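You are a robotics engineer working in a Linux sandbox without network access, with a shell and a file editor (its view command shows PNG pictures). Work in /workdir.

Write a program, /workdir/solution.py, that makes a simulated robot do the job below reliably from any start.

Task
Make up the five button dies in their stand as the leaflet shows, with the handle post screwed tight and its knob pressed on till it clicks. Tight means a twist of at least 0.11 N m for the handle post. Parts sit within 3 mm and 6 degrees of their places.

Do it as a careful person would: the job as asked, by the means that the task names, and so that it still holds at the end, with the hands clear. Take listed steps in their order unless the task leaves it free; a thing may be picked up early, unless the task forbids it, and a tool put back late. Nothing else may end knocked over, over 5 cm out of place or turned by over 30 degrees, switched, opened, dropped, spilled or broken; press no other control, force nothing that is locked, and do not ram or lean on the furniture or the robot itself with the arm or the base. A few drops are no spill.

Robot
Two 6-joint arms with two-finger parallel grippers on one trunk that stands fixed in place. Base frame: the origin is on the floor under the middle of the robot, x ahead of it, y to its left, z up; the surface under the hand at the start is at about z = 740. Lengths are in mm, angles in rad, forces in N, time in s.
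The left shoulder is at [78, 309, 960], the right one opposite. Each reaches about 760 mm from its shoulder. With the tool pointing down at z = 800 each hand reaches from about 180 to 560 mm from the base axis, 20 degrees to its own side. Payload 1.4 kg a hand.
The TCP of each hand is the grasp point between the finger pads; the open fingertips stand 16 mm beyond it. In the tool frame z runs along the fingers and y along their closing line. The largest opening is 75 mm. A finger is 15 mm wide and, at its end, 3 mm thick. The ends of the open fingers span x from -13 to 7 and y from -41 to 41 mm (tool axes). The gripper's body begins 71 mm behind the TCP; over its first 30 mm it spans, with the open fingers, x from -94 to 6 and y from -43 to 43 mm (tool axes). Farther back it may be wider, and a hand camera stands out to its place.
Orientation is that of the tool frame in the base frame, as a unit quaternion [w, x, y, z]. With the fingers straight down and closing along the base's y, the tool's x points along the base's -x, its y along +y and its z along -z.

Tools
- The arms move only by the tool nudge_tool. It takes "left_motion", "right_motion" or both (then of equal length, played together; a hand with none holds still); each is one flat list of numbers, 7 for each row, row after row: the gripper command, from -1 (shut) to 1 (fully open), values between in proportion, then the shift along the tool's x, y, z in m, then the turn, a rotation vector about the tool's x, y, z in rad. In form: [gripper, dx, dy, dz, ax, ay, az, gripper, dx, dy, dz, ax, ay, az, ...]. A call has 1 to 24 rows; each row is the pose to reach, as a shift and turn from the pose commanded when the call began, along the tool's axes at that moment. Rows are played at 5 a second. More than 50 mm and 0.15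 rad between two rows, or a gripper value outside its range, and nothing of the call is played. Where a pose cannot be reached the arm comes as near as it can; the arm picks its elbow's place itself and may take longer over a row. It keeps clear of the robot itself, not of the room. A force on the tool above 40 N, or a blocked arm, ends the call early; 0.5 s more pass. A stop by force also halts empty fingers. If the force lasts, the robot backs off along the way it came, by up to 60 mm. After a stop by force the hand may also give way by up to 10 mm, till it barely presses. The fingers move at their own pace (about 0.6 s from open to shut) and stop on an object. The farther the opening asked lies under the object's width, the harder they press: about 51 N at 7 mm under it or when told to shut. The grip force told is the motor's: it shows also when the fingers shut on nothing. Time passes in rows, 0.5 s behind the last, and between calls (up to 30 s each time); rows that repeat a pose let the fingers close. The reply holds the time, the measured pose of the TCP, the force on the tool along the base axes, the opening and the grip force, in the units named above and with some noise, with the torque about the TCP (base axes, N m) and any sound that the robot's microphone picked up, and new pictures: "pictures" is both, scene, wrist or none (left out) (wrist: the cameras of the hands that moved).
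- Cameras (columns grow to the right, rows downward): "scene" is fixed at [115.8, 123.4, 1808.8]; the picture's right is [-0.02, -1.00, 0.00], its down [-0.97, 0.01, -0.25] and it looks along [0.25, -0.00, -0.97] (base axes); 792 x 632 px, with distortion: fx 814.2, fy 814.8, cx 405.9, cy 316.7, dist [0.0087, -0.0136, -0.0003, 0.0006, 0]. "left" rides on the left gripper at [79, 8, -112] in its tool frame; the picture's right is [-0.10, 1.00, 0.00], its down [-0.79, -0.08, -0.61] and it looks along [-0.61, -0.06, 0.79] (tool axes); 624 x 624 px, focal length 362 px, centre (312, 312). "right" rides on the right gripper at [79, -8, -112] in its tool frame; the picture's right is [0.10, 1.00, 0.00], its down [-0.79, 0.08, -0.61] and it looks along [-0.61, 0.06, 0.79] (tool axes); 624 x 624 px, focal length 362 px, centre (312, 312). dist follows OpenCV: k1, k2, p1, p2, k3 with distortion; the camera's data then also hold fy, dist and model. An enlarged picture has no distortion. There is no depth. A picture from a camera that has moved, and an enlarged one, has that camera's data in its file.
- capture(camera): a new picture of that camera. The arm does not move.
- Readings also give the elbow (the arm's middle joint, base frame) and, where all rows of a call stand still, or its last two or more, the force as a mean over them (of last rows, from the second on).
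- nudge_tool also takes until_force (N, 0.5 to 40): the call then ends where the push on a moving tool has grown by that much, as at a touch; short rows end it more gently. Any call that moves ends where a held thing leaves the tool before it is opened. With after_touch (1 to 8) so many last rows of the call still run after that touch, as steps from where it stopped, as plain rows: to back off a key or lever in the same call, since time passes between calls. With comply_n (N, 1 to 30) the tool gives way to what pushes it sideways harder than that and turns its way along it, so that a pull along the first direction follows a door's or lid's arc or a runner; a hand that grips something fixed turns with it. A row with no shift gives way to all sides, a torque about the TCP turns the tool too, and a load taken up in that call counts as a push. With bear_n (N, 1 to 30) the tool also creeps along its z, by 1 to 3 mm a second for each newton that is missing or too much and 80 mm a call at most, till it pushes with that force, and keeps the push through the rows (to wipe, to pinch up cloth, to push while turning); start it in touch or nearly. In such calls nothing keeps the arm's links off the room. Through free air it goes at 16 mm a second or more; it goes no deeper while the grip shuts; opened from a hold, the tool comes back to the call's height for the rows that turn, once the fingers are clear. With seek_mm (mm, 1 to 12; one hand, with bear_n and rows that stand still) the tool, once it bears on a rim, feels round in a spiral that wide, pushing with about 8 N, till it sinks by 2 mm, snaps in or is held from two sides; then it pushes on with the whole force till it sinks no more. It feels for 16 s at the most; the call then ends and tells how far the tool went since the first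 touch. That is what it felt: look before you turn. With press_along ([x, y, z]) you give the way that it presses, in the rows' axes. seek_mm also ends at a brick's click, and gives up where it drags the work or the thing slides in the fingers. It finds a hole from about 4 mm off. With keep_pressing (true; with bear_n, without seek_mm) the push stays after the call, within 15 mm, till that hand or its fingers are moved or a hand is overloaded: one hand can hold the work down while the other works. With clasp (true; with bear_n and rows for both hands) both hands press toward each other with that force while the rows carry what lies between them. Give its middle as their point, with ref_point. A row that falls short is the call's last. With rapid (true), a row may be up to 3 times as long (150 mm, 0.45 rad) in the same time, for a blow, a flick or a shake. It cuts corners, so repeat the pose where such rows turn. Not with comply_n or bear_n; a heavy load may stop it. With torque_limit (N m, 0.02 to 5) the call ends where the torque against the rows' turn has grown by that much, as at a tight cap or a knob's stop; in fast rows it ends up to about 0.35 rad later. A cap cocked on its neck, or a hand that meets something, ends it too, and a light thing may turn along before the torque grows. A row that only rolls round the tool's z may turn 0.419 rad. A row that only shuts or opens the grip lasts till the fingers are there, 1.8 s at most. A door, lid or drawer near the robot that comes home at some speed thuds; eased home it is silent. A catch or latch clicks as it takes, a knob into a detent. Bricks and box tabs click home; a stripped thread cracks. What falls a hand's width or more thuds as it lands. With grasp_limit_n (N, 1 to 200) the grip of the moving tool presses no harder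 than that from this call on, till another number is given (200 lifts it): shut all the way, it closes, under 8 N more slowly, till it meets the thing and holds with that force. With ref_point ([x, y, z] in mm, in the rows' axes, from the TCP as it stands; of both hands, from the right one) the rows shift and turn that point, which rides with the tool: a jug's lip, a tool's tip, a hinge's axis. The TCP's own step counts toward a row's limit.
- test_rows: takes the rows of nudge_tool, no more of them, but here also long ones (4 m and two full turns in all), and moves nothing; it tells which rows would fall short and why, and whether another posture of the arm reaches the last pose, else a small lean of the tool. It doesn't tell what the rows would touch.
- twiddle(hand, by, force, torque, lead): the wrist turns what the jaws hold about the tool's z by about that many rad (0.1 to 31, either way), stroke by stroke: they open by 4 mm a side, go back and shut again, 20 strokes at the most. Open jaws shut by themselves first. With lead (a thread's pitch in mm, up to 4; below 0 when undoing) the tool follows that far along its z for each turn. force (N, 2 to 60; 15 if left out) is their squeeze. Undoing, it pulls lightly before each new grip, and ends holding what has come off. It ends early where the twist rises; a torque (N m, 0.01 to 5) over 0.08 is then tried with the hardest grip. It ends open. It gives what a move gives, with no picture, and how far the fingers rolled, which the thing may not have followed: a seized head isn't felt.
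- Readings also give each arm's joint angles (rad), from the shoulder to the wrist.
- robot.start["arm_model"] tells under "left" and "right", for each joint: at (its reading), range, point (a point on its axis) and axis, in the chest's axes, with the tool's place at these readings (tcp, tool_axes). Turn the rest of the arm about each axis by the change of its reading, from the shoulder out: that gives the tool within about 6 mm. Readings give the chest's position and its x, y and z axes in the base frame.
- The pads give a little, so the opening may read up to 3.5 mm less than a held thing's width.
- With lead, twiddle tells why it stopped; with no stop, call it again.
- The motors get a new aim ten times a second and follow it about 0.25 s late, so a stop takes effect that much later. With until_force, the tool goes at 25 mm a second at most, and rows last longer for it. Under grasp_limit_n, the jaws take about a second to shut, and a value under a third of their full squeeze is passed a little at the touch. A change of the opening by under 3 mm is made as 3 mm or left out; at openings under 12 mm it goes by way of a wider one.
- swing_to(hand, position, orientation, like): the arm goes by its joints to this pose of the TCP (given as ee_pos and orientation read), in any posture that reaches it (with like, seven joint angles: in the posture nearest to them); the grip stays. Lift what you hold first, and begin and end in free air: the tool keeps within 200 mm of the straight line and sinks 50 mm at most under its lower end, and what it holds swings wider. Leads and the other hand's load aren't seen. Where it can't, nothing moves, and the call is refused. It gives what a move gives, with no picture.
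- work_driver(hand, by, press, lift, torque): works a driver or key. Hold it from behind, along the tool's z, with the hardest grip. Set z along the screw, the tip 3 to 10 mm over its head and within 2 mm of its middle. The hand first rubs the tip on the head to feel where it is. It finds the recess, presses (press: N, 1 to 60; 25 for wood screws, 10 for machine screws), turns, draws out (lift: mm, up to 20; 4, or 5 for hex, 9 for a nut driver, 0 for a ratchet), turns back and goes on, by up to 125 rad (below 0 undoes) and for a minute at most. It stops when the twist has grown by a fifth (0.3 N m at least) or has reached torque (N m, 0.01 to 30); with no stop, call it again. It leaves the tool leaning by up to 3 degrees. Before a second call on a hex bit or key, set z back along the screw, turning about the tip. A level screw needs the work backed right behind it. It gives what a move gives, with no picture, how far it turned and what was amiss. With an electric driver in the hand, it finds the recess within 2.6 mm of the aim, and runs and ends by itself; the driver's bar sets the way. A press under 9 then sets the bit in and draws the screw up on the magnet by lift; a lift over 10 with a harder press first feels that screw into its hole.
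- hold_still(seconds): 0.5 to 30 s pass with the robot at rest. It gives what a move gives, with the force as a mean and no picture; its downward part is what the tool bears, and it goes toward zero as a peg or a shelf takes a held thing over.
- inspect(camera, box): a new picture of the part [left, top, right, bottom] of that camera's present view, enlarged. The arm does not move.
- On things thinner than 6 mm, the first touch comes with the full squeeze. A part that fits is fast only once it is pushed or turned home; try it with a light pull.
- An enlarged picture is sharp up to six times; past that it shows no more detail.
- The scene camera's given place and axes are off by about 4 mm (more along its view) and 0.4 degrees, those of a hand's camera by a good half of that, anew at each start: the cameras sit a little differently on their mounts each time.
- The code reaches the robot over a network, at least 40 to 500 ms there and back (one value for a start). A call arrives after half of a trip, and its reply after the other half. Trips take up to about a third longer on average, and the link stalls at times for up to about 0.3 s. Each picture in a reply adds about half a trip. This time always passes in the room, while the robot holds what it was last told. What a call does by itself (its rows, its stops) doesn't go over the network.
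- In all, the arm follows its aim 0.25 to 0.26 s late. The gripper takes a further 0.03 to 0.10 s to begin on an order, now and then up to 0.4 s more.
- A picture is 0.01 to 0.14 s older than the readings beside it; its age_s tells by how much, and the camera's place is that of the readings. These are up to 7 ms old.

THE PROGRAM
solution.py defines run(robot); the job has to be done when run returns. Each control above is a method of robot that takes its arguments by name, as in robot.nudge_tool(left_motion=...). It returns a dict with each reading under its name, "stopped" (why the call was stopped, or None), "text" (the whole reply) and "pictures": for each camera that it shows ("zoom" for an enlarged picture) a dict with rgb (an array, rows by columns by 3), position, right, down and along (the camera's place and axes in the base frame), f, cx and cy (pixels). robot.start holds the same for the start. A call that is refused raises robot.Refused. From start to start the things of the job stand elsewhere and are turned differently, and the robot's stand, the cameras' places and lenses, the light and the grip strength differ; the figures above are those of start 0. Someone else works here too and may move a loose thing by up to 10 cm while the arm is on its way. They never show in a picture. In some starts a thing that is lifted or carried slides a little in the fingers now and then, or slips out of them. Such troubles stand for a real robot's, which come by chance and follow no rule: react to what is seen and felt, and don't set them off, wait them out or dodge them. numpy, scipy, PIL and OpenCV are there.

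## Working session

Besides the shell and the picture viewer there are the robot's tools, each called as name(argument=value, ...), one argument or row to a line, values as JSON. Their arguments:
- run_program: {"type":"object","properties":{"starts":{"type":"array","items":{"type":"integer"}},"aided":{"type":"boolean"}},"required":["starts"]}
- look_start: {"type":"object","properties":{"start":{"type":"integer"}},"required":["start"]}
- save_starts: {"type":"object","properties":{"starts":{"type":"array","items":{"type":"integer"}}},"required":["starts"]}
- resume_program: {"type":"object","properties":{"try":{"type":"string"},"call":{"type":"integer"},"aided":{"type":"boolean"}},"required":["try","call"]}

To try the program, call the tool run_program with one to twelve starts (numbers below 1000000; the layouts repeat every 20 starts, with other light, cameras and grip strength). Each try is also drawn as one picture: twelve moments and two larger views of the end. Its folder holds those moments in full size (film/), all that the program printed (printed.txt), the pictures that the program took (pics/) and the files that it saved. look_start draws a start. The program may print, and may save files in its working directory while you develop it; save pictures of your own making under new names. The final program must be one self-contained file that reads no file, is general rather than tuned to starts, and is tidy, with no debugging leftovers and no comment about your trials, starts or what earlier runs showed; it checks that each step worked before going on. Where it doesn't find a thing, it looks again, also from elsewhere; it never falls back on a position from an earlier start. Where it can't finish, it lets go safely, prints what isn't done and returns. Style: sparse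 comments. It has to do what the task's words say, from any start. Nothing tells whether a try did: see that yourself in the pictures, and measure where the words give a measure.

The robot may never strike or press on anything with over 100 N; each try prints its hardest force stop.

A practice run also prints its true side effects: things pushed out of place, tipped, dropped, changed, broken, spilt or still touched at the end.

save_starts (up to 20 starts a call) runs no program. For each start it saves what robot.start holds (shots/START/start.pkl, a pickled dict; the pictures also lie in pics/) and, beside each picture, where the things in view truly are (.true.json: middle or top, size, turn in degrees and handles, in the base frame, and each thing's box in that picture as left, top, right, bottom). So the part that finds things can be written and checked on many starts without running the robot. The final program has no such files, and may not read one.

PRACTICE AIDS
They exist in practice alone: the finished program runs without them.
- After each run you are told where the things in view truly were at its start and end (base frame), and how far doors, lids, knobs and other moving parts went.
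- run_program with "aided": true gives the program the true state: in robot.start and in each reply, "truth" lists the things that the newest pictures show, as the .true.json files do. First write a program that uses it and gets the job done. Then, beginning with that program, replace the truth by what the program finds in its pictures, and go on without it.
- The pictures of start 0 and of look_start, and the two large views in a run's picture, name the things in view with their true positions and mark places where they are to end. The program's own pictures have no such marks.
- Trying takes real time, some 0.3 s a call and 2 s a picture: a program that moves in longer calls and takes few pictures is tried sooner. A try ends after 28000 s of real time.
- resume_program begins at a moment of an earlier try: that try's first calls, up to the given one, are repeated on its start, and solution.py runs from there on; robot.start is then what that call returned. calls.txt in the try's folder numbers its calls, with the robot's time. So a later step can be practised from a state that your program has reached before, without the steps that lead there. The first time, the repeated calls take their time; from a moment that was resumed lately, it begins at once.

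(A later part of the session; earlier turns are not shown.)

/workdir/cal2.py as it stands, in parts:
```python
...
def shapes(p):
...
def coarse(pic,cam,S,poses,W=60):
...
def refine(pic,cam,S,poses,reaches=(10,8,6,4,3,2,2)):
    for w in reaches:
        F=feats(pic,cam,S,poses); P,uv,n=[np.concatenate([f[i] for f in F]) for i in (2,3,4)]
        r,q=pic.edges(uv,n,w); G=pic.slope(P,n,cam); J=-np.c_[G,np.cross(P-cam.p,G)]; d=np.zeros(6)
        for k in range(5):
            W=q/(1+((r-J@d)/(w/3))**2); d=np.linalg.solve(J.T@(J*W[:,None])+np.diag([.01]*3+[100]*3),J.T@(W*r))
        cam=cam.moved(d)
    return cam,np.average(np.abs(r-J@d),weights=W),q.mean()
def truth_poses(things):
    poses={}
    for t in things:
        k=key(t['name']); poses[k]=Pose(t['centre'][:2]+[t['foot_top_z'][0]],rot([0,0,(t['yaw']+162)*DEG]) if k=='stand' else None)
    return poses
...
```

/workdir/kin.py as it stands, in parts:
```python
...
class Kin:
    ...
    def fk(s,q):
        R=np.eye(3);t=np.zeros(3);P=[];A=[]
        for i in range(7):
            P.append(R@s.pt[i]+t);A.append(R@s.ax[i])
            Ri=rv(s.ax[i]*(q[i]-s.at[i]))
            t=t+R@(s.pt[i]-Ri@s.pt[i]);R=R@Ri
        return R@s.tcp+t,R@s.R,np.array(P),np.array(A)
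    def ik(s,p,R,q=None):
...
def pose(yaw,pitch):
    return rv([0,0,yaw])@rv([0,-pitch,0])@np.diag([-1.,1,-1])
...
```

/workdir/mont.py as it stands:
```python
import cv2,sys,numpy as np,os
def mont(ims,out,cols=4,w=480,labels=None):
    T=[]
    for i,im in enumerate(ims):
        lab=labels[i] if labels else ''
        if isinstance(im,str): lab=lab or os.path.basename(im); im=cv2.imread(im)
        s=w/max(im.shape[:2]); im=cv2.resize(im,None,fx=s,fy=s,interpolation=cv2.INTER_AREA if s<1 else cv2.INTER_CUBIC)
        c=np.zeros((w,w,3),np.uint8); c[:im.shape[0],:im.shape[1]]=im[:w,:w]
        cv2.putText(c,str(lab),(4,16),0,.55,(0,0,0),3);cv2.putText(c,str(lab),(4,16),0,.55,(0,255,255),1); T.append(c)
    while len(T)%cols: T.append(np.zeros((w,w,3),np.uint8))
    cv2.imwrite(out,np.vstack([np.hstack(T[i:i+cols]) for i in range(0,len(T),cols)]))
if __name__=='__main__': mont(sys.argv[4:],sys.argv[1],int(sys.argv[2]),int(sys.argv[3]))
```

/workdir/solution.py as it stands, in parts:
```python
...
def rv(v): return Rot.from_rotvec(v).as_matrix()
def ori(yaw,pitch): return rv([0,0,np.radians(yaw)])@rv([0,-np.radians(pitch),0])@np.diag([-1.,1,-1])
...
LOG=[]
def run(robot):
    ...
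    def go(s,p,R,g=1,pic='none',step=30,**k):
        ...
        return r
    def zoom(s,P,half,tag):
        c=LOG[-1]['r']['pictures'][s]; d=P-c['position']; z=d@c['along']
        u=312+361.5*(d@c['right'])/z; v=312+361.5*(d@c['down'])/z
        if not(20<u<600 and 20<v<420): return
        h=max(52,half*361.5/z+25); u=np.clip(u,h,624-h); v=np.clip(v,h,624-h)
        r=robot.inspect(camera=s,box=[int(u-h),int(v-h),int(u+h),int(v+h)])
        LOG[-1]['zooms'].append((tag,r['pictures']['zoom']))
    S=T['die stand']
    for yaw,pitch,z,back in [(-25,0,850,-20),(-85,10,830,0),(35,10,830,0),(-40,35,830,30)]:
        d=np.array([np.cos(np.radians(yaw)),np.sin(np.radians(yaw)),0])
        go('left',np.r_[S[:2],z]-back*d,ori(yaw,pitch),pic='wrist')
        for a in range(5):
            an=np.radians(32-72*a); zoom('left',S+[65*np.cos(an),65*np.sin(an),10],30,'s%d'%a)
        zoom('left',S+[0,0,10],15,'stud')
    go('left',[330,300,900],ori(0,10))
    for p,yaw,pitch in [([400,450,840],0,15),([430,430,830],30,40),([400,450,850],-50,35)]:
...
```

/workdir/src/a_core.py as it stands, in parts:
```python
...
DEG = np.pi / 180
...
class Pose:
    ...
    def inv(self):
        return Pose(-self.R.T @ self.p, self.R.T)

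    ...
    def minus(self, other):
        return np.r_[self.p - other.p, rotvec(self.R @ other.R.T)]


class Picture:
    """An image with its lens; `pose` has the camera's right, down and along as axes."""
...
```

View /workdir/v/a.png

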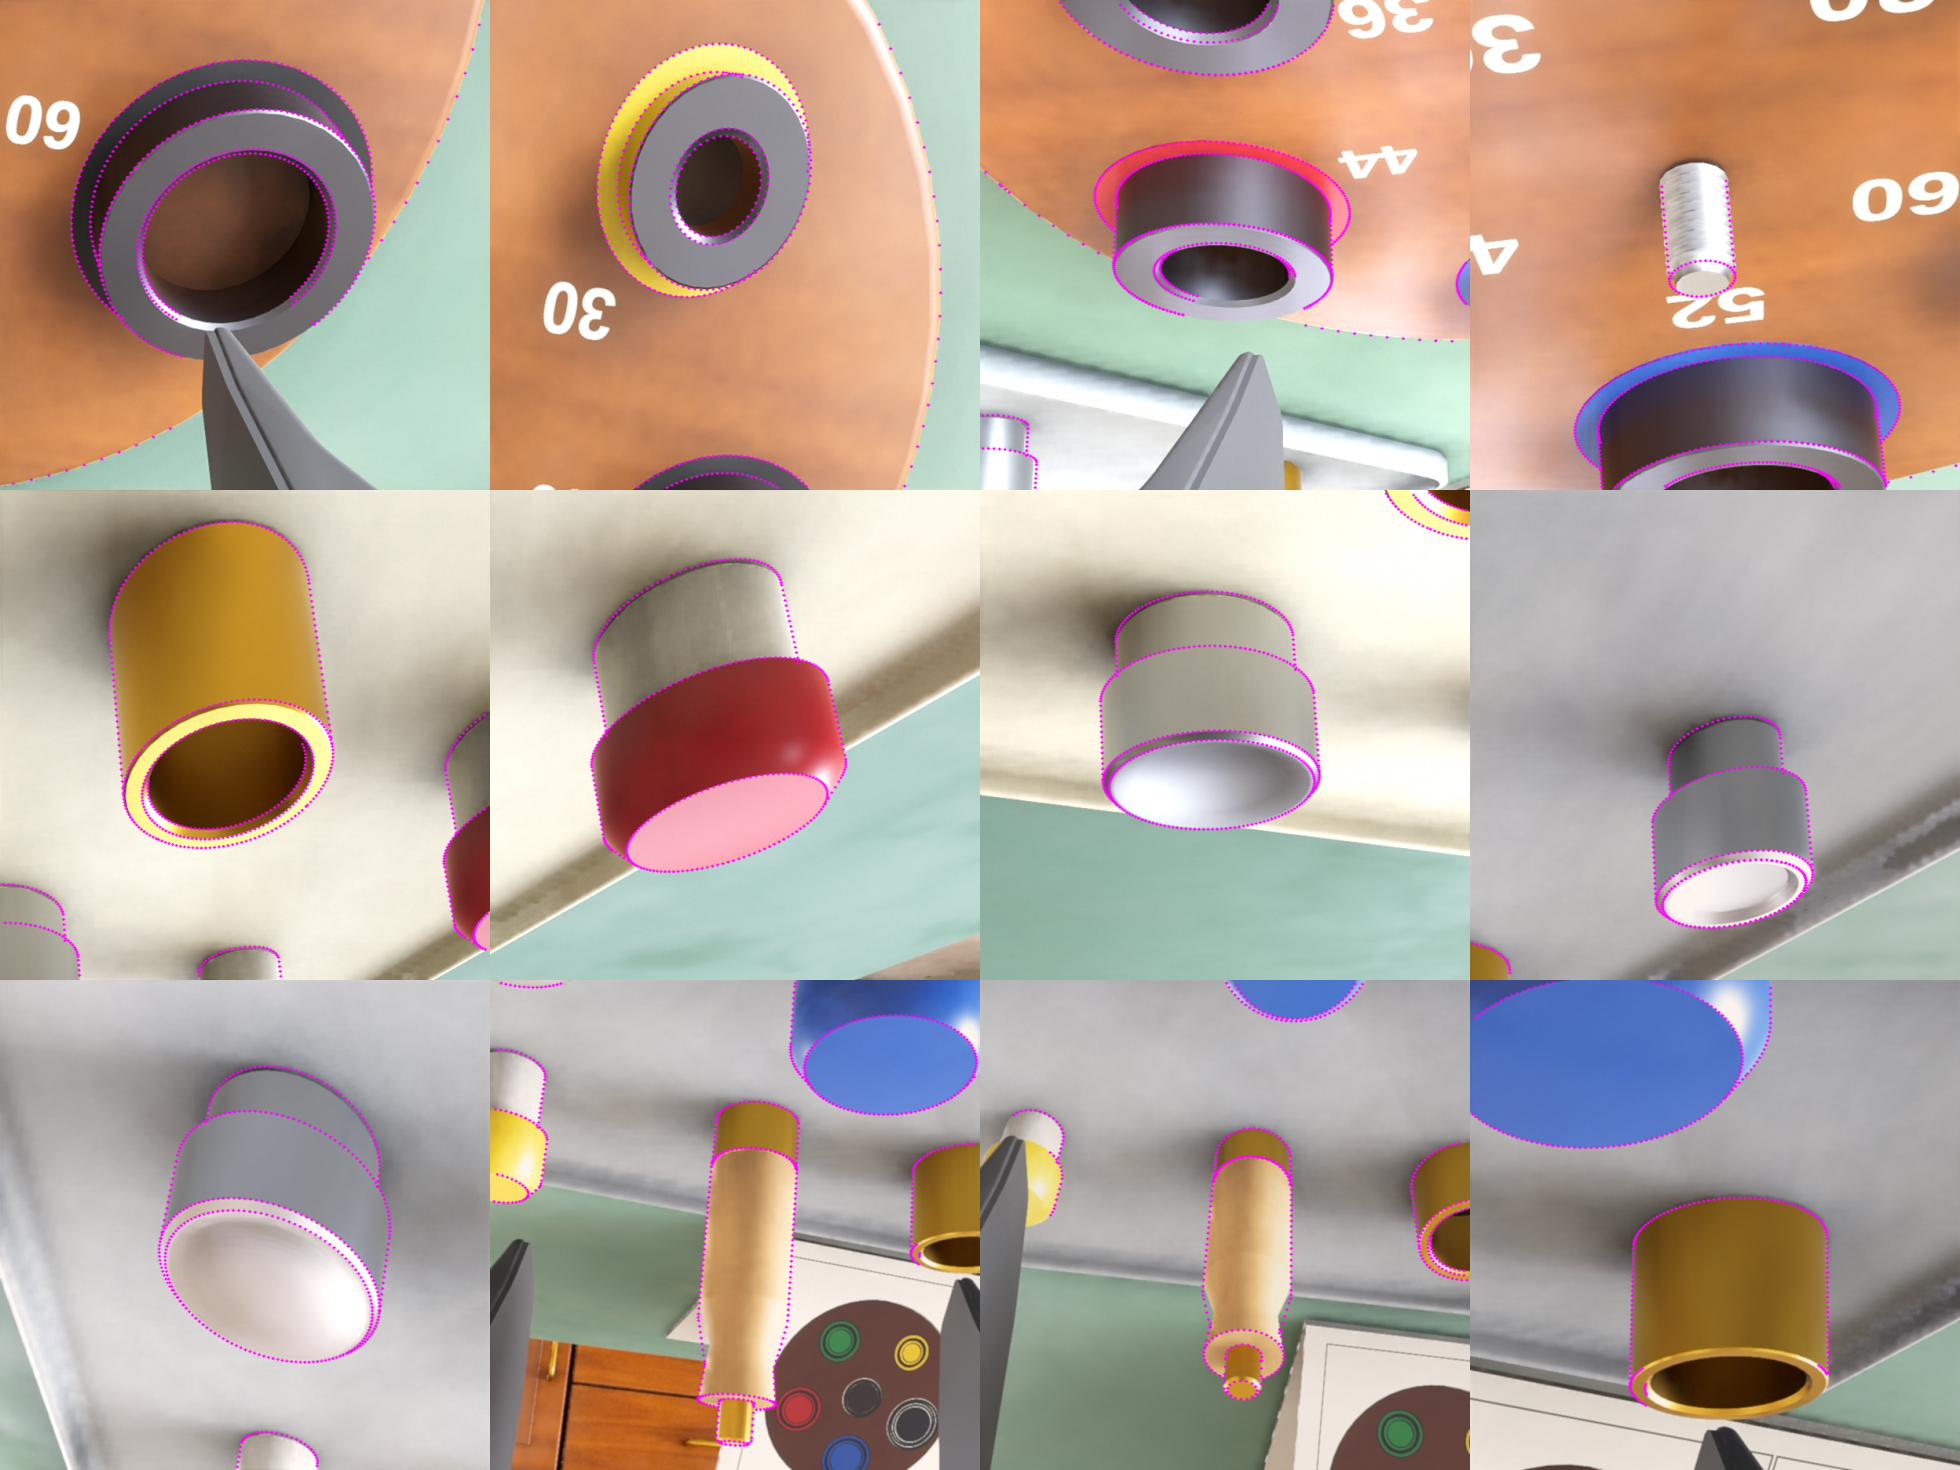

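```bash
cd /workdir; python3 - <<'E'
s=open('solution.py').read()
s=s[:s.index("    S=T['die stand']")]
s+='''    S=T['die stand']; rng=np.random.default_rng(1)
    pickle.dump(robot.start['truth'],open('truth.pkl','wb'))
    go('left',np.r_[S[:2]-[30,0],900],ori(-25,10),pic='wrist')
    p=np.r_[S[:2],840.]; R=ori(-25,10)
    for d in [(0,0,0),(0,6,0),(0,12,0),(0,6,0),(0,0,0),(0,-6,0),(0,0,0),(8,0,0),(0,0,0),(0,0,10),(0,0,0)]:
        go('left',p+d,R,pic='wrist')
    for a in ([.05,0,0],[0,0,0],[-.05,0,0],[0,0,0],[0,0,.05],[0,0,0],[0,0,-.05],[0,0,0]):
        go('left',p,R@rv(a),pic='wrist')
    for yaw,pitch in [(-100,0),(-70,20),(-25,30),(20,20),(60,0),(20,0),(-25,0)]:
        go('left',p+np.r_[rng.uniform(-30,30,2),rng.uniform(-10,30)],ori(yaw,pitch),pic='wrist')
    c=T['small brass sleeve']
    for yaw,pitch,d in [(0,0,(0,0,140)),(20,20,(70,0,80)),(70,10,(0,50,80)),(-40,10,(0,-50,80)),(20,0,(-30,0,100))]:
        go('left',c+d,ori(yaw,pitch),pic='wrist')
    c=T['blue plunger']
    for yaw,pitch,d in [(0,0,(0,0,160)),(20,20,(50,0,140)),(70,10,(-20,50,130)),(-40,10,(-20,-50,130)),(20,0,(-50,0,120)),(70,20,(-30,150,120))]:
        go('right',c+d,ori(yaw,pitch),pic='wrist')
    k=T['largest brass sleeve']; k=k+(k-T['smallest brass sleeve'])
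    for yaw,pitch,d in [(0,0,(0,0,110)),(-70,25,(0,0,100)),(-90,35,(0,0,80))]:
        go('right',k+d,ori(yaw,pitch),pic='wrist'); zoom('right',k,28,'knob')
    pickle.dump(LOG,open('log.pkl','wb'))
'''
open('solution.py','w').write(s)
E
```

```text
(no output)
```

run_program(
  starts=[0,1,11],
  aided=true,
)

```text
start 0: the program ran to its end; ended at 102 s after 44 calls; force stops 0; side effects: none; picture: runs/006_start0/film.png
truly, at the start (base frame, mm): die stand middle [375.0, 142.0, 759.0], turned -130.0 degrees; smallest anvil middle [302.0, 375.0, 758.0], turned -90.0 degrees; smallest brass sleeve middle [285.0, -100.0, 759.0], turned -92.0 degrees; yellow plunger middle [464.0, -255.0, 762.0], turned -92.0 degrees; small anvil middle [377.0, -104.0, 758.0], turned -92.0 degrees; small brass sleeve middle [393.0, 449.0, 759.0], turned -90.0 degrees; green plunger middle [485.0, 524.0, 762.0], turned -90.0 degrees; medium anvil middle [394.0, 375.0, 758.0], turned -90.0 degrees; medium brass sleeve middle [469.0, -107.0, 759.0], turned -92.0 degrees; red plunger middle [393.0, 523.0, 762.0], turned -90.0 degrees; large anvil middle [372.0, -252.0, 758.0], turned -92.0 degrees; large brass sleeve middle [301.0, 449.0, 759.0], turned -90.0 degrees; blue plunger middle [374.0, -178.0, 762.0], turned -92.0 degrees; largest anvil middle [485.0, 450.0, 758.0], turned -90.0 degrees; largest brass sleeve middle [282.0, -174.0, 759.0], turned -92.0 degrees; black plunger middle [486.0, 376.0, 762.0], turned -90.0 degrees
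truly, at the end (base frame, mm): die stand middle [375.0, 142.0, 759.0], turned -130.0 degrees; smallest anvil middle [302.0, 375.0, 758.0], turned -90.0 degrees; smallest brass sleeve middle [285.0, -100.0, 759.0], turned -92.0 degrees; yellow plunger middle [464.0, -255.0, 762.0], turned -92.0 degrees; small anvil middle [377.0, -104.0, 758.0], turned -92.0 degrees; small brass sleeve middle [393.0, 449.0, 759.0], turned -90.0 degrees; green plunger middle [485.0, 524.0, 762.0], turned -90.0 degrees; medium anvil middle [394.0, 375.0, 758.0], turned -90.0 degrees; medium brass sleeve middle [469.0, -107.0, 759.0], turned -92.0 degrees; red plunger middle [393.0, 523.0, 762.0], turned -90.0 degrees; large anvil middle [372.0, -252.0, 758.0], turned -92.0 degrees; large brass sleeve middle [301.0, 449.0, 759.0], turned -90.0 degrees; blue plunger middle [374.0, -178.0, 762.0], turned -92.0 degrees; largest anvil middle [485.0, 450.0, 758.0], turned -90.0 degrees; largest brass sleeve middle [282.0, -174.0, 759.0], turned -92.0 degrees; black plunger middle [486.0, 376.0, 762.0], turned -90.0 degrees

start 1: the program ran to its end; ended at 87 s after 44 calls; force stops 0; side effects: none; picture: runs/006_start1/film.png
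truly, at the start (base frame, mm): die stand middle [365.0, 30.0, 759.0], turned 89.0 degrees; smallest anvil middle [270.0, 309.0, 758.0], turned -85.0 degrees; smallest brass sleeve middle [243.0, -247.0, 759.0], turned -82.0 degrees; yellow plunger middle [445.0, -370.0, 762.0], turned -82.0 degrees; small anvil middle [335.0, -235.0, 758.0], turned -82.0 degrees; small brass sleeve middle [356.0, 390.0, 759.0], turned -85.0 degrees; green plunger middle [441.0, 471.0, 762.0], turned -85.0 degrees; medium anvil middle [362.0, 316.0, 758.0], turned -85.0 degrees; medium brass sleeve middle [426.0, -223.0, 759.0], turned -82.0 degrees; red plunger middle [350.0, 464.0, 762.0], turned -85.0 degrees; large anvil middle [354.0, -382.0, 758.0], turned -82.0 degrees; large brass sleeve middle [264.0, 383.0, 759.0], turned -85.0 degrees; blue plunger middle [344.0, -308.0, 762.0], turned -82.0 degrees; largest anvil middle [447.0, 397.0, 758.0], turned -85.0 degrees; largest brass sleeve middle [253.0, -320.0, 759.0], turned -82.0 degrees; black plunger middle [453.0, 324.0, 762.0], turned -85.0 degrees
truly, at the end (base frame, mm): die stand middle [365.0, 30.0, 759.0], turned 89.0 degrees; smallest anvil middle [270.0, 309.0, 758.0], turned -85.0 degrees; smallest brass sleeve middle [243.0, -247.0, 759.0], turned -82.0 degrees; yellow plunger middle [445.0, -370.0, 762.0], turned -82.0 degrees; small anvil middle [335.0, -235.0, 758.0], turned -82.0 degrees; small brass sleeve middle [356.0, 390.0, 759.0], turned -85.0 degrees; green plunger middle [441.0, 471.0, 762.0], turned -85.0 degrees; medium anvil middle [362.0, 316.0, 758.0], turned -85.0 degrees; medium brass sleeve middle [426.0, -223.0, 759.0], turned -82.0 degrees; red plunger middle [350.0, 464.0, 762.0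], turned -85.0 degrees; large anvil middle [354.0, -382.0, 758.0], turned -82.0 degrees; large brass sleeve middle [264.0, 383.0, 759.0], turned -85.0 degrees; blue plunger middle [344.0, -308.0, 762.0], turned -82.0 degrees; largest anvil middle [447.0, 397.0, 758.0], turned -85.0 degrees; largest brass sleeve middle [253.0, -320.0, 759.0], turned -82.0 degrees; black plunger middle [453.0, 324.0, 762.0], turned -85.0 degrees

start 11: the program ran to its end; ended at 83 s after 44 calls; force stops 0; side effects: none; picture: runs/006_start11/film.png
truly, at the start (base frame, mm): die stand middle [400.0, 178.0, 759.0], turned -6.0 degrees; smallest anvil middle [293.0, 398.0, 758.0], turned -89.0 degrees; smallest brass sleeve middle [302.0, -65.0, 759.0], turned -91.0 degrees; yellow plunger middle [485.0, -215.0, 762.0], turned -91.0 degrees; small anvil middle [394.0, -66.0, 758.0], turned -91.0 degrees; small brass sleeve middle [383.0, 473.0, 759.0], turned -89.0 degrees; green plunger middle [474.0, 549.0, 762.0], turned -89.0 degrees; medium anvil middle [385.0, 399.0, 758.0], turned -89.0 degrees; medium brass sleeve middle [486.0, -67.0, 759.0], turned -91.0 degrees; red plunger middle [382.0, 547.0, 762.0], turned -89.0 degrees; large anvil middle [393.0, -214.0, 758.0], turned -91.0 degrees; large brass sleeve middle [292.0, 472.0, 759.0], turned -89.0 degrees; blue plunger middle [394.0, -140.0, 762.0], turned -91.0 degrees; largest anvil middle [475.0, 475.0, 758.0], turned -89.0 degrees; largest brass sleeve middle [302.0, -139.0, 759.0], turned -91.0 degrees; black plunger middle [477.0, 401.0, 762.0], turned -89.0 degrees
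truly, at the end (base frame, mm): die stand middle [400.0, 178.0, 759.0], turned -6.0 degrees; smallest anvil middle [293.0, 398.0, 758.0], turned -89.0 degrees; smallest brass sleeve middle [302.0, -65.0, 759.0], turned -91.0 degrees; yellow plunger middle [485.0, -215.0, 762.0], turned -91.0 degrees; small anvil middle [394.0, -66.0, 758.0], turned -91.0 degrees; small brass sleeve middle [383.0, 473.0, 759.0], turned -89.0 degrees; green plunger middle [474.0, 549.0, 762.0], turned -89.0 degrees; medium anvil middle [385.0, 399.0, 758.0], turned -89.0 degrees; medium brass sleeve middle [486.0, -67.0, 759.0], turned -91.0 degrees; red plunger middle [382.0, 547.0, 762.0], turned -89.0 degrees; large anvil middle [393.0, -214.0, 758.0], turned -91.0 degrees; large brass sleeve middle [292.0, 472.0, 759.0], turned -89.0 degrees; blue plunger middle [394.0, -140.0, 762.0], turned -91.0 degrees; largest anvil middle [475.0, 475.0, 758.0], turned -89.0 degrees; largest brass sleeve middle [302.0, -139.0, 759.0], turned -91.0 degrees; black plunger middle [477.0, 401.0, 762.0], turned -89.0 degrees
```

```bash
cd /workdir; cat > cal3.py <<'E'
exec(open('cal2.py').read().split("if __name__")[0])
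from kin import Kin
par=pickle.load(open('cal2.pkl','rb')); par.update(sock=38,oc=.6,R=64.1,top=24.2,cham=-1.6,cd=1.1,h_z1=60,h_r2=9,h_z2=74); S=shapes(par)
mask=np.zeros((624,624),np.uint8)
for poly in ([(200,250),(228,250),(230,470),(30,470)],[(388,245),(420,245),(600,440),(405,440)],[(0,420),(624,420),(624,624),(0,624)]): cv2.fillPoly(mask,[np.array(poly)],1)
OUT={}
for st in (0,1,11):
    L=pickle.load(open(f'runs/006_start{st}/log.pkl','rb')); poses=truth_poses(pickle.load(open(f'runs/006_start{st}/truth.pkl','rb'))); O=[]
    for l in L:
        pic=Picture(l['r']['pictures'][l['s']]); pic.blocked=mask
        cam=coarse(pic,pic.pose,S,poses); cam,e,q=refine(pic,cam,S,poses,(10,8,6,4,3,2,2,2,2))
        O.append((l['s'],np.array(l['r'][l['s']+'_joint angles']),(pic.pose.p,pic.pose.R),(cam.p,cam.R),e,q,l['r'][l['s']+'_ee_pos']))
    OUT[st]=O
pickle.dump(OUT,open('cal3.pkl','wb'))
Z=[z['rgb'][:,:,::-1] for st in (0,1,11) for l in pickle.load(open(f'runs/006_start{st}/log.pkl','rb')) for t,z in l['zooms']]
mont(Z,'v/a.png',5,380)
E
OPENBLAS_NUM_THREADS=1 python3 cal3.py; cat > cal4.py <<'E'
exec(open('src/a_core.py').read())
import pickle
from kin import Kin
np.set_printoptions(suppress=True,linewidth=200,precision=1)
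OUT=pickle.load(open('cal3.pkl','rb')); I=[0,1,3,4,5,6]
for st,O in OUT.items():
    s0=pickle.load(open(f'shots/{st}/start.pkl','rb'))
    print('start',st)
    for i,(s,q,a,b,e,ql,tcp) in enumerate(O):
        a,b=Pose(*a),Pose(*b); k=Kin(s0,s); p,R,P,A=k.fk(q)
        d=b.minus(a); dt=(b@a.inv())(tcp)-tcp
        J=np.vstack([np.cross(A,a.p-P).T,A.T])[:,I]
        if st==0 or i%3==0: print(s[0],i,q[I].round(2).tolist(),'tcp',dt,'rot',d[3:]/DEG,'dq',np.linalg.solve(J,d)*1000,round(e,2),round(ql,2))
E
python3 cal4.py
```

```text
start 0
l 0 [0.5, 0.26, 1.84, 0.87, 1.57, 0.06] tcp [-1.5  1.6  3.5] rot [ 0.3 -1.9 -0.6] dq [  8.3 -34.6  29.5 -21.2  19.   -5.3] 0.34 0.89
l 1 [0.46, 0.43, 1.86, 0.68, 1.57, 0.02] tcp [-1.3  0.9  3.7] rot [ 0.3 -1.8 -0.9] dq [  8.7 -32.4  31.4 -24.2  17.3  -9.9] 0.34 0.89
l 2 [0.44, 0.42, 1.87, 0.68, 1.57, 0.01] tcp [-1.4  1.   3.8] rot [ 0.3 -1.8 -0.9] dq [  8.1 -33.2  32.3 -24.5  16.3 -11. ] 0.33 0.9
l 3 [0.43, 0.42, 1.88, 0.68, 1.57, -0.0] tcp [-1.3  0.9  3.7] rot [ 0.3 -1.8 -0.9] dq [  8.4 -33.   31.9 -24.8  16.7 -10.4] 0.33 0.9
l 4 [0.44, 0.42, 1.88, 0.68, 1.57, 0.01] tcp [-0.6  2.7  3.5] rot [ 0.4 -1.7 -0.7] dq [  3.3 -32.3  31.7 -24.3  16.8 -12.2] 0.33 0.9
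l 5 [0.46, 0.42, 1.87, 0.68, 1.57, 0.02] tcp [-0.5  2.3  3.7] rot [ 0.3 -1.8 -0.7] dq [  4.  -32.   31.  -24.3  16.7 -11.5] 0.33 0.89
l 6 [0.47, 0.43, 1.85, 0.68, 1.57, 0.03] tcp [-0.5  2.2  3.6] rot [ 0.3 -1.7 -0.7] dq [  4.3 -31.4  31.  -24.2  17.  -11. ] 0.34 0.9
l 7 [0.46, 0.43, 1.86, 0.68, 1.57, 0.03] tcp [-1.5  0.7  3.7] rot [ 0.3 -1.8 -0.9] dq [  9.6 -32.1  31.5 -24.2  17.8  -9.5] 0.34 0.89
l 8 [0.45, 0.44, 1.83, 0.68, 1.57, 0.02] tcp [-1.4  1.   3.8] rot [ 0.3 -1.8 -0.9] dq [  8.1 -33.2  33.2 -25.8  16.4 -11.1] 0.34 0.89
l 9 [0.46, 0.44, 1.86, 0.68, 1.57, 0.02] tcp [-0.7  2.4  3.5] rot [ 0.3 -1.7 -0.7] dq [  3.9 -31.5  31.3 -24.1  16.5 -11.4] 0.33 0.89
l 10 [0.46, 0.42, 1.85, 0.71, 1.57, 0.02] tcp [-0.7  2.3  3.5] rot [ 0.4 -1.7 -0.7] dq [  4.6 -31.5  30.5 -23.2  17.8 -10.5] 0.33 0.89
l 11 [0.46, 0.42, 1.86, 0.68, 1.57, 0.02] tcp [-0.8  1.9  3.8] rot [ 0.3 -1.8 -0.7] dq [  5.5 -32.5  31.3 -23.9  16.9 -10.4] 0.34 0.9
l 12 [0.44, 0.43, 1.86, 0.68, 1.53, 0.01] tcp [-1.2  1.1  3.6] rot [ 0.4 -1.8 -0.9] dq [  8.2 -32.2  31.1 -24.   17.9 -10.6] 0.33 0.89
l 13 [0.46, 0.43, 1.86, 0.68, 1.57, 0.02] tcp [-0.7  2.2  3.6] rot [ 0.3 -1.7 -0.7] dq [  4.2 -31.9  31.5 -24.6  16.5 -10.8] 0.34 0.89
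l 14 [0.48, 0.43, 1.86, 0.68, 1.62, 0.04] tcp [-1.1  1.8  3.9] rot [ 0.2 -1.7 -0.8] dq [  5.3 -33.1  32.5 -24.7  15.  -11.6] 0.32 0.88
l 15 [0.47, 0.43, 1.86, 0.68, 1.58, 0.03] tcp [-1.3  1.1  3.6] rot [ 0.3 -1.8 -0.9] dq [  8.1 -32.5  32.2 -24.8  17.1 -10.9] 0.33 0.9
l 16 [0.47, 0.43, 1.86, 0.68, 1.58, -0.02] tcp [-0.9  1.7  3.8] rot [ 0.3 -1.8 -0.8] dq [  6.4 -32.6  31.6 -24.1  17.6 -10.3] 0.32 0.89
l 17 [0.47, 0.43, 1.86, 0.68, 1.58, 0.02] tcp [-1.2  1.1  3.6] rot [ 0.4 -1.8 -0.9] dq [  8.3 -32.2  31.9 -24.9  17.9 -10.6] 0.34 0.9
l 18 [0.46, 0.43, 1.86, 0.68, 1.58, 0.07] tcp [-1.5  0.8  3.4] rot [ 0.3 -1.8 -1. ] dq [  9.3 -32.7  33.2 -26.1  16.9 -11.4] 0.32 0.89
l 19 [0.46, 0.43, 1.86, 0.68, 1.57, 0.03] tcp [-1.5  0.9  3.5] rot [ 0.3 -1.8 -0.9] dq [  8.9 -32.9  33.4 -26.   17.4  -9.7] 0.33 0.9
l 20 [0.52, 0.45, 1.88, 0.82, 1.57, -1.23] tcp [ 2.8 -0.3  4. ] rot [-0.2 -1.8 -0.7] dq [  3.3 -23.   17.2 -22.3  12.7  -9.4] 0.33 0.91
l 21 [0.44, 0.42, 1.85, 0.63, 1.33, -0.76] tcp [0.7 1.5 3.9] rot [ 0.4 -1.9 -0.9] dq [  4.7 -26.6  24.3 -20.9  17.6 -15.4] 0.31 0.87
l 22 [0.45, 0.22, 2.16, 0.25, 1.58, 0.01] tcp [-2.8  2.4  4.3] rot [ 0.6 -1.8 -0.3] dq [  8.1 -35.7  34.2 -22.4  21.3  -9.7] 0.32 0.87
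l 23 [0.5, 0.2, 2.13, 0.58, 1.83, 0.82] tcp [-3.5  0.7  3.9] rot [ 0.2 -1.6 -0.6] dq [ 12.3 -37.2  32.4 -18.5  16.5  -3.2] 0.34 0.84
l 24 [0.31, 0.39, 1.92, 0.83, 1.57, 1.35] tcp [-2.7 -1.3  3.6] rot [ 0.3 -1.8 -1. ] dq [ 13.1 -35.   31.1 -23.8  13.8  -5.3] 0.33 0.89
l 25 [0.44, 0.54, 1.67, 0.92, 1.57, 0.79] tcp [-1.6  1.3  2.9] rot [ 0.2 -1.8 -0.8] dq [  7.1 -34.9  37.2 -29.7  17.4  -6.3] 0.33 0.9
l 26 [0.51, 0.52, 1.65, 0.97, 1.57, 0.08] tcp [-0.   1.3  2.2] rot [ 0.2 -1.9 -0.7] dq [  6.8 -30.9  33.3 -30.2  19.7  -5.7] 0.34 0.9
l 27 [-0.38, 0.53, 1.45, 1.15, 1.57, -0.38] tcp [-1.9  0.2  2. ] rot [ 1.7 -1.8 -0.7] dq [  5.3 -47.8  60.8 -52.7  15.6  -6.9] 0.45 0.82
l 28 [-0.35, 0.55, 1.68, 0.56, 1.57, -0.01] tcp [-4.4  2.5  3.8] rot [ 0.6 -1.4 -0.3] dq [ -9.3 -37.6  48.3 -37.1  -4.5 -13.6] 0.43 0.79
l 29 [-0.56, 0.54, 1.68, 0.78, 1.67, 0.65] tcp [-2.8 -0.7  2.5] rot [ 0.2 -0.8 -0.8] dq [ -3.7 -24.6  28.5 -18.9  -6.7 -16.2] 0.42 0.8
l 30 [-0.26, 0.42, 1.88, 0.74, 1.43, -0.95] tcp [-1.   4.2  3.3] rot [ 0.3 -1.9 -0.4] dq [-13.3 -32.4  33.1 -31.5  -5.  -19.8] 0.45 0.8
l 31 [-0.44, 0.5, 1.69, 0.95, 1.57, -0.1] tcp [-1.8  2.5  3.5] rot [ 0.3 -1.1 -0.9] dq [ -8.1 -24.5  19.4 -14.   -4.1 -23.1] 0.41 0.82
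r 32 [0.32, 0.42, 1.55, 1.18, 1.57, 0.32] tcp [-1.2 -2.6 -0.4] rot [-1.7  2.2 -0.4] dq [  0.4  35.6 -42.   51.5  15.3   7.8] 0.49 0.81
r 33 [0.32, 0.32, 1.78, 0.71, 1.56, -0.02] tcp [-4.1 -3.9 -5.8] rot [-1.1  1.6  0.1] dq [-1.9 15.6 -2.1 19.9  8.3 -6.2] 0.39 0.81
r 34 [0.56, 0.31, 1.8, 0.89, 1.47, -0.65] tcp [-0.5 -8.7 -4.1] rot [-2.1  2.1 -0.3] dq [-14.8  31.6 -24.3  43.7   9.8 -10.4] 0.45 0.82
r 35 [0.21, 0.17, 1.98, 0.88, 1.7, 0.89] tcp [-1.  -2.4 -1.2] rot [-0.3  3.1 -0.2] dq [-10.7  44.2 -46.8  55.5  -7.2  -7. ] 0.52 0.78
r 36 [0.42, 0.3, 1.87, 0.96, 1.57, 0.07] tcp [-0.2 -6.1 -0.1] rot [-1.5  2.3 -0.3] dq [-13.1  34.1 -36.1  49.1   8.   -7.1] 0.48 0.82
r 37 [0.74, 0.37, 1.76, 0.7, 1.42, -0.45] tcp [  1.5 -11.3  -7.6] rot [-2.6  1.7 -0.2] dq [-18.3  30.8 -19.6  44.7   8.8 -17.8] 0.43 0.76
r 38 [0.21, 0.1, 2.18, 0.86, 1.57, 0.2] tcp [-0.4 -1.7  0.5] rot [-0.8  2.6 -0.1] dq [ -3.9  41.5 -39.2  44.9   3.7  -2.1] 0.39 0.79
r 39 [0.36, -0.07, 2.37, 0.83, 2.0, 1.59] tcp [-0.5 -4.9 -4.1] rot [-0.9  1.9 -0.2] dq [-17.5  34.5 -13.3   9.7   2.4 -15.1] 0.35 0.8
r 40 [0.45, 0.14, 2.29, 0.98, 2.1, 2.05] tcp [ 1.9 -3.1 -0.6] rot [ 0.   2.4 -2.3] dq [-32.   42.7 -43.3  39.9 -20.5   4. ] 0.33 0.55
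start 1
l 0 [0.76, 0.46, 1.55, 0.96, 1.62, 0.32] tcp [-0.9  7.5  0.2] rot [ 3.1 -0.6  0.6] dq [ 7.5  6.1 -9.9 34.7 48.5 10.5] 0.37 0.89
l 3 [0.7, 0.6, 1.6, 0.79, 1.62, 0.26] tcp [-2.   7.6  0.4] rot [ 3.  -0.5  0.5] dq [ 7.9  0.4 -1.9 28.7 48.4  9.1] 0.33 0.9
l 6 [0.72, 0.63, 1.54, 0.8, 1.62, 0.28] tcp [-0.3  9.   0.2] rot [ 3.  -0.5  0.8] dq [ 2.4  2.1 -4.2 30.4 47.1  7.9] 0.32 0.91
l 9 [0.71, 0.63, 1.56, 0.8, 1.62, 0.27] tcp [-0.4  9.2 -0. ] rot [ 3.  -0.5  0.7] dq [ 2.1  2.9 -4.3 30.4 47.1  7.6] 0.33 0.9
l 12 [0.7, 0.61, 1.57, 0.78, 1.57, 0.26] tcp [-2.   7.9 -0.1] rot [ 3.1 -0.5  0.5] dq [ 7.3  0.2 -1.7 29.6 48.2  8.2] 0.33 0.9
l 15 [0.72, 0.62, 1.56, 0.8, 1.62, 0.27] tcp [-1.6  7.5  0.3] rot [ 3.  -0.5  0.5] dq [ 7.2  1.6 -3.4 29.5 47.3  8.8] 0.33 0.91
l 18 [0.71, 0.62, 1.56, 0.8, 1.62, 0.31] tcp [-1.8  7.7  0.3] rot [ 3.1 -0.5  0.5] dq [ 7.2  1.8 -4.2 31.3 47.6  7.9] 0.33 0.9
l 21 [0.69, 0.58, 1.6, 0.66, 1.4, -0.52] tcp [-0.2 10.3 -1.2] rot [ 3.2 -0.4  0.7] dq [ 1.1  2.4 -4.2 32.2 48.8 -0.3] 0.32 0.87
l 24 [0.6, 0.52, 1.72, 0.9, 1.57, 1.64] tcp [-0.3  2.8 -0. ] rot [ 2.8 -0.4  0.2] dq [ 13.6   7.5 -20.   33.8  44.8  17. ] 0.36 0.89
l 27 [-0.26, 0.34, 1.75, 1.04, 1.57, -0.26] tcp [-1.9  0.7  3.3] rot [0.3 1.6 0. ] dq [  2.3  14.1 -27.7  39.1  11.8   2.9] 0.43 0.8
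l 30 [-0.11, 0.26, 2.11, 0.65, 1.44, -0.79] tcp [-3.4  2.9  3. ] rot [1.3 1.4 0.2] dq [  3.2   2.  -14.8  33.8  25.2   4. ] 0.42 0.79
r 33 [-0.04, 0.14, 1.99, 0.69, 1.44, -0.37] tcp [ 2.   2.8 -1.6] rot [-0.2  2.3 -0.3] dq [ 11.7  42.3 -48.1  44.1  10.2  14.9] 0.38 0.88
r 36 [0.03, 0.09, 2.13, 0.92, 1.58, -0.32] tcp [ 1.1  1.5 -1.5] rot [-0.3  1.  -0.5] dq [  7.2  23.8 -16.5  10.4   5.6  15.8] 0.43 0.87
r 39 [-0.32, -0.23, 2.52, 0.57, 1.91, 0.85] tcp [ 1.7  1.6 -2. ] rot [ 0.1  0.9 -0.6] dq [ 14.1  28.8 -15.3  10.3  10.5  23.8] 0.26 0.8
start 11
l 0 [0.37, 0.27, 1.81, 0.88, 1.56, -0.06] tcp [-2.2 -1.9 -0.1] rot [-1.3  0.9  1.6] dq [ -6.7   0.7  -0.3   5.2 -22.   25.8] 0.29 0.9
l 3 [0.32, 0.45, 1.83, 0.7, 1.56, -0.11] tcp [-2.2 -2.8 -0.4] rot [-1.3  0.8  1.5] dq [ -4.    1.9  -1.2   5.2 -21.6  26.2] 0.28 0.9
l 6 [0.36, 0.46, 1.81, 0.7, 1.56, -0.07] tcp [-1.7 -1.1 -0.2] rot [-1.3  0.8  1.7] dq [ -8.7   0.8  -0.4   4.9 -22.2  25. ] 0.28 0.9
l 9 [0.35, 0.47, 1.81, 0.7, 1.56, -0.09] tcp [-1.7 -1.4 -0.5] rot [-1.3  0.8  1.7] dq [ -8.1   2.4  -1.6   5.1 -22.1  25.1] 0.27 0.9
l 12 [0.33, 0.45, 1.81, 0.7, 1.51, -0.1] tcp [-2.1 -2.7  0.2] rot [-1.2  0.8  1.4] dq [ -3.7   0.8  -1.5   5.9 -21.1  25.2] 0.28 0.89
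l 15 [0.35, 0.46, 1.81, 0.7, 1.56, -0.08] tcp [-2.2 -3.  -0.2] rot [-1.2  0.8  1.4] dq [ -3.    1.4  -1.5   5.6 -20.9  26. ] 0.28 0.9
l 18 [0.34, 0.46, 1.81, 0.7, 1.56, -0.05] tcp [-1.9 -2.7 -0.1] rot [-1.3  0.8  1.4] dq [ -4.2   1.7  -2.1   5.7 -21.7  24.5] 0.29 0.9
l 21 [0.32, 0.46, 1.8, 0.68, 1.31, -0.88] tcp [-4.5 -0.1 -0.2] rot [-1.1  1.1  1.3] dq [ -6.3  -6.2  10.7   2.2 -19.9  22.2] 0.28 0.89
l 24 [0.19, 0.44, 1.84, 0.85, 1.58, 1.23] tcp [ 4.1 -0.7  1. ] rot [-1.4  0.2  1.7] dq [-13.1   9.6 -14.3   4.3 -24.7  17.2] 0.28 0.89
l 27 [-0.44, 0.54, 1.46, 1.13, 1.57, -0.44] tcp [ 1.6 -4.4 -2.2] rot [-2.  -1.2  1.6] dq [ -7.6  -3.   10.  -11.5 -39.7  21.2] 0.41 0.87
l 30 [-0.33, 0.41, 1.9, 0.75, 1.42, -1.02] tcp [-2.1 -3.8 -0.2] rot [-1.8 -0.2  1.7] dq [ -7.7  -5.4   7.1   1.1 -29.7  25.9] 0.36 0.81
r 33 [0.4, 0.44, 1.61, 0.76, 1.59, 0.05] tcp [-0.1 -6.4 -3.6] rot [-3.7  1.6  1.1] dq [  5.9  37.8 -47.6  59.6  41.2 -27.8] 0.38 0.79
r 36 [0.49, 0.43, 1.7, 1.01, 1.57, 0.15] tcp [ 3.6 -8.8  1.3] rot [-4.   1.1  1.6] dq [  1.4  41.5 -57.5  65.9  51.9 -26.8] 0.46 0.86
r 39 [0.46, 0.07, 2.24, 0.88, 2.0, 1.69] tcp [-0.1 -5.6  0.2] rot [-3.1  1.7  1.5] dq [  3.7  31.6 -29.3  38.6  36.1 -22.1] 0.29 0.83
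```

View /workdir/v/a.png

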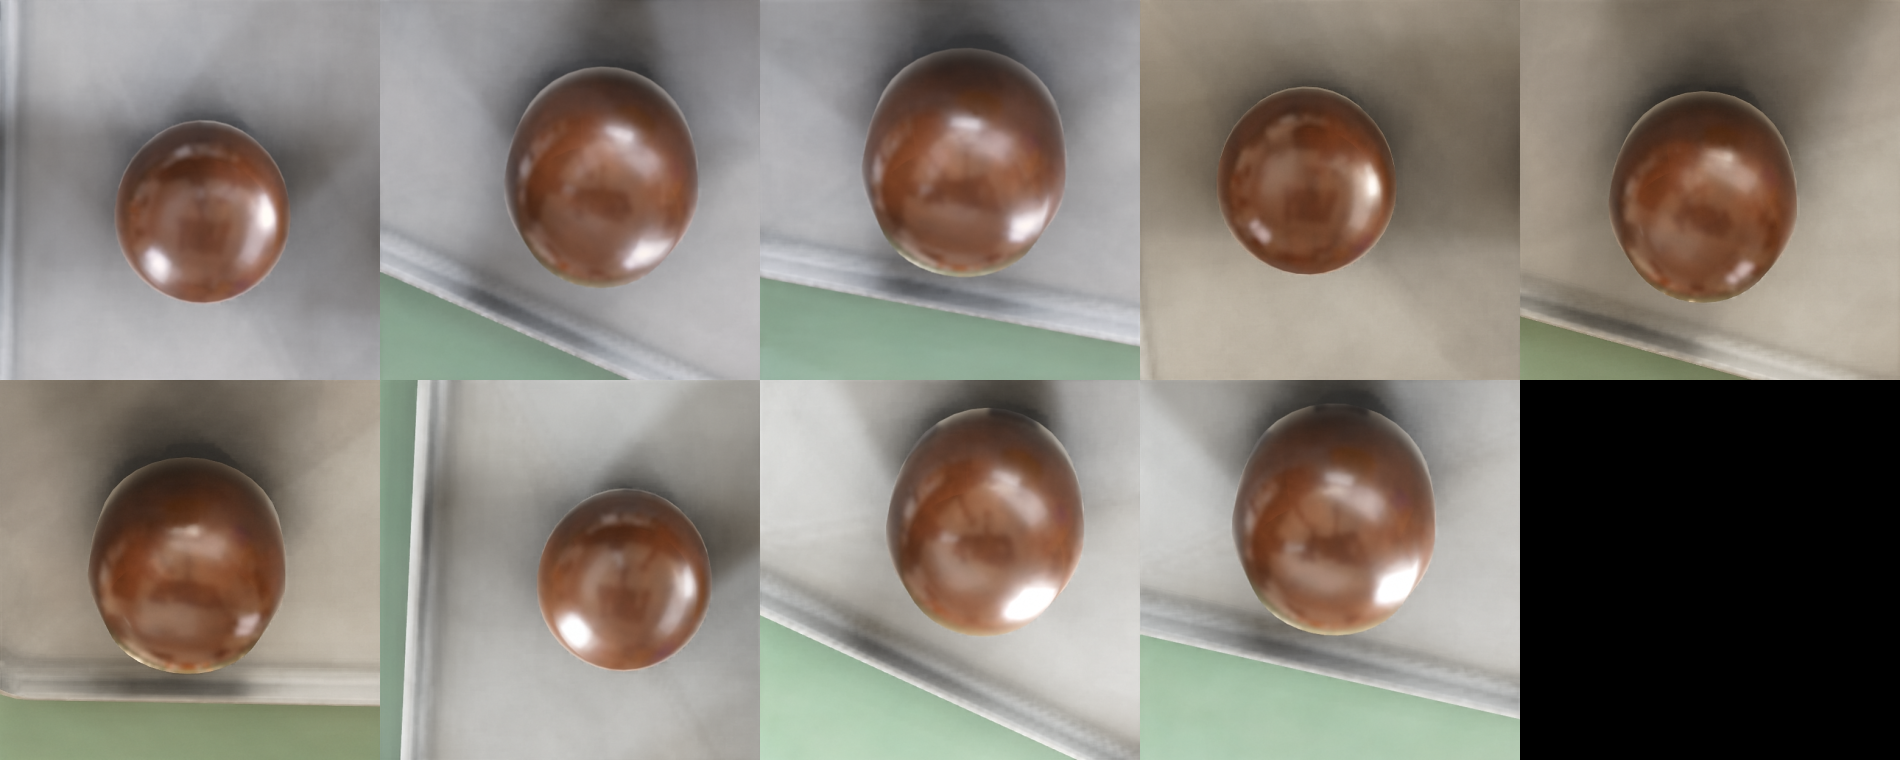

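```bash
cd /workdir; cat > solution.py <<'E'
import sys; sys.path.insert(0,'/workdir')
from kin import *
np.set_printoptions(suppress=True,linewidth=200,precision=1)
def meas(r,s):
    q=r[s+'_orientation']; return np.array(r[s+'_ee_pos'],float),Rot.from_quat([q[1],q[2],q[3],q[0]]).as_matrix()
def run(robot):
    s='left'; K=Kin(robot.start,s); cmd=[meas(robot.start,s)]; I=[0,1,3,4,5,6]
    def rows(L,**k):
        p0,R0=cmd[0]; out=[]
        for p,R in L: out+=[1,*(R0.T@(p-p0)/1000),*Rot.from_matrix(R0.T@R).as_rotvec()]
        r=robot.nudge_tool(left_motion=[float(x) for x in out],**k); cmd[0]=L[-1]; return r
    def line(p,R,n):
        p0,R0=cmd[0]; w=Rot.from_matrix(R@R0.T).as_rotvec()
        return [(p0+(p-p0)*i/n,rv(w*i/n)@R0) for i in range(1,n+1)]
    P=np.array([375,142,850.]); R=pose(np.radians(-25),np.radians(15)); rows(line(P,R,16))
    rng=np.random.default_rng(0); T=np.array([[.9,-.44,0],[.44,.9,0],[0,0,1]])
    def trial(name,f,n=8):
        E=[]
        for k in range(n):
            p=P+np.r_[rng.uniform(-2,2,3)]; r=rows(f(p)); E.append(T@(meas(r,s)[0]-p))
        E=np.array(E); print(name,'mean',E.mean(0),'std',E.std(0).round(2).tolist())
    trial('direct',lambda p:[(p,R)])
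    for up,n in ((20,2),(20,4),(20,10),(14,14)):
        trial(f'down{up},{n}',lambda p:[(p+[0,0,up],R)]*3+[(p+np.array([1,3,up])*(1-i/n),R) for i in range(1,n+1)])
    def dither(p,A,per,n,end=.0):
        q,_=K.ik(p,R); L=[]
        for i in range(n):
            a=(1-(1-end)*i/n)*(1 if (i//per)%2 else -1)
            L.append(K.fk(q+a*np.array(A)*1e-3)[:2])
        return L+[(p,R)]
    for A,per,end in (([8,18,0,18,-18,8,12],1,.2),([8,18,0,18,-18,8,12],2,.2),([12,30,0,30,-30,12,16],1,0),([6,14,0,14,-14,6,10],2,.3)):
        trial(f'dither{A},{per}',lambda p:dither(p,A,per,22,end))
    for j in (0,1,3,4,5):
        r=rows(dither(P,[8,18,0,18,-18,8,12],2,22,.2)); q,_=K.ik(P,R); p0=meas(r,s)[0]; _,_,Pt,A=K.fk(q); v=np.cross(A[j],P-Pt[j])*1e-3; o=[]
        for u in list(range(2,26,2))+list(range(22,-12,-2)):
            d=np.zeros(7); d[j]=u*1e-3; r=rows([K.fk(q+d)[:2]]); o.append(round(float((meas(r,s)[0]-p0)@v/(v@v)),1))
        print('joint',j,np.linalg.norm(v).round(2),o)
E
```

```text
(no output)
```

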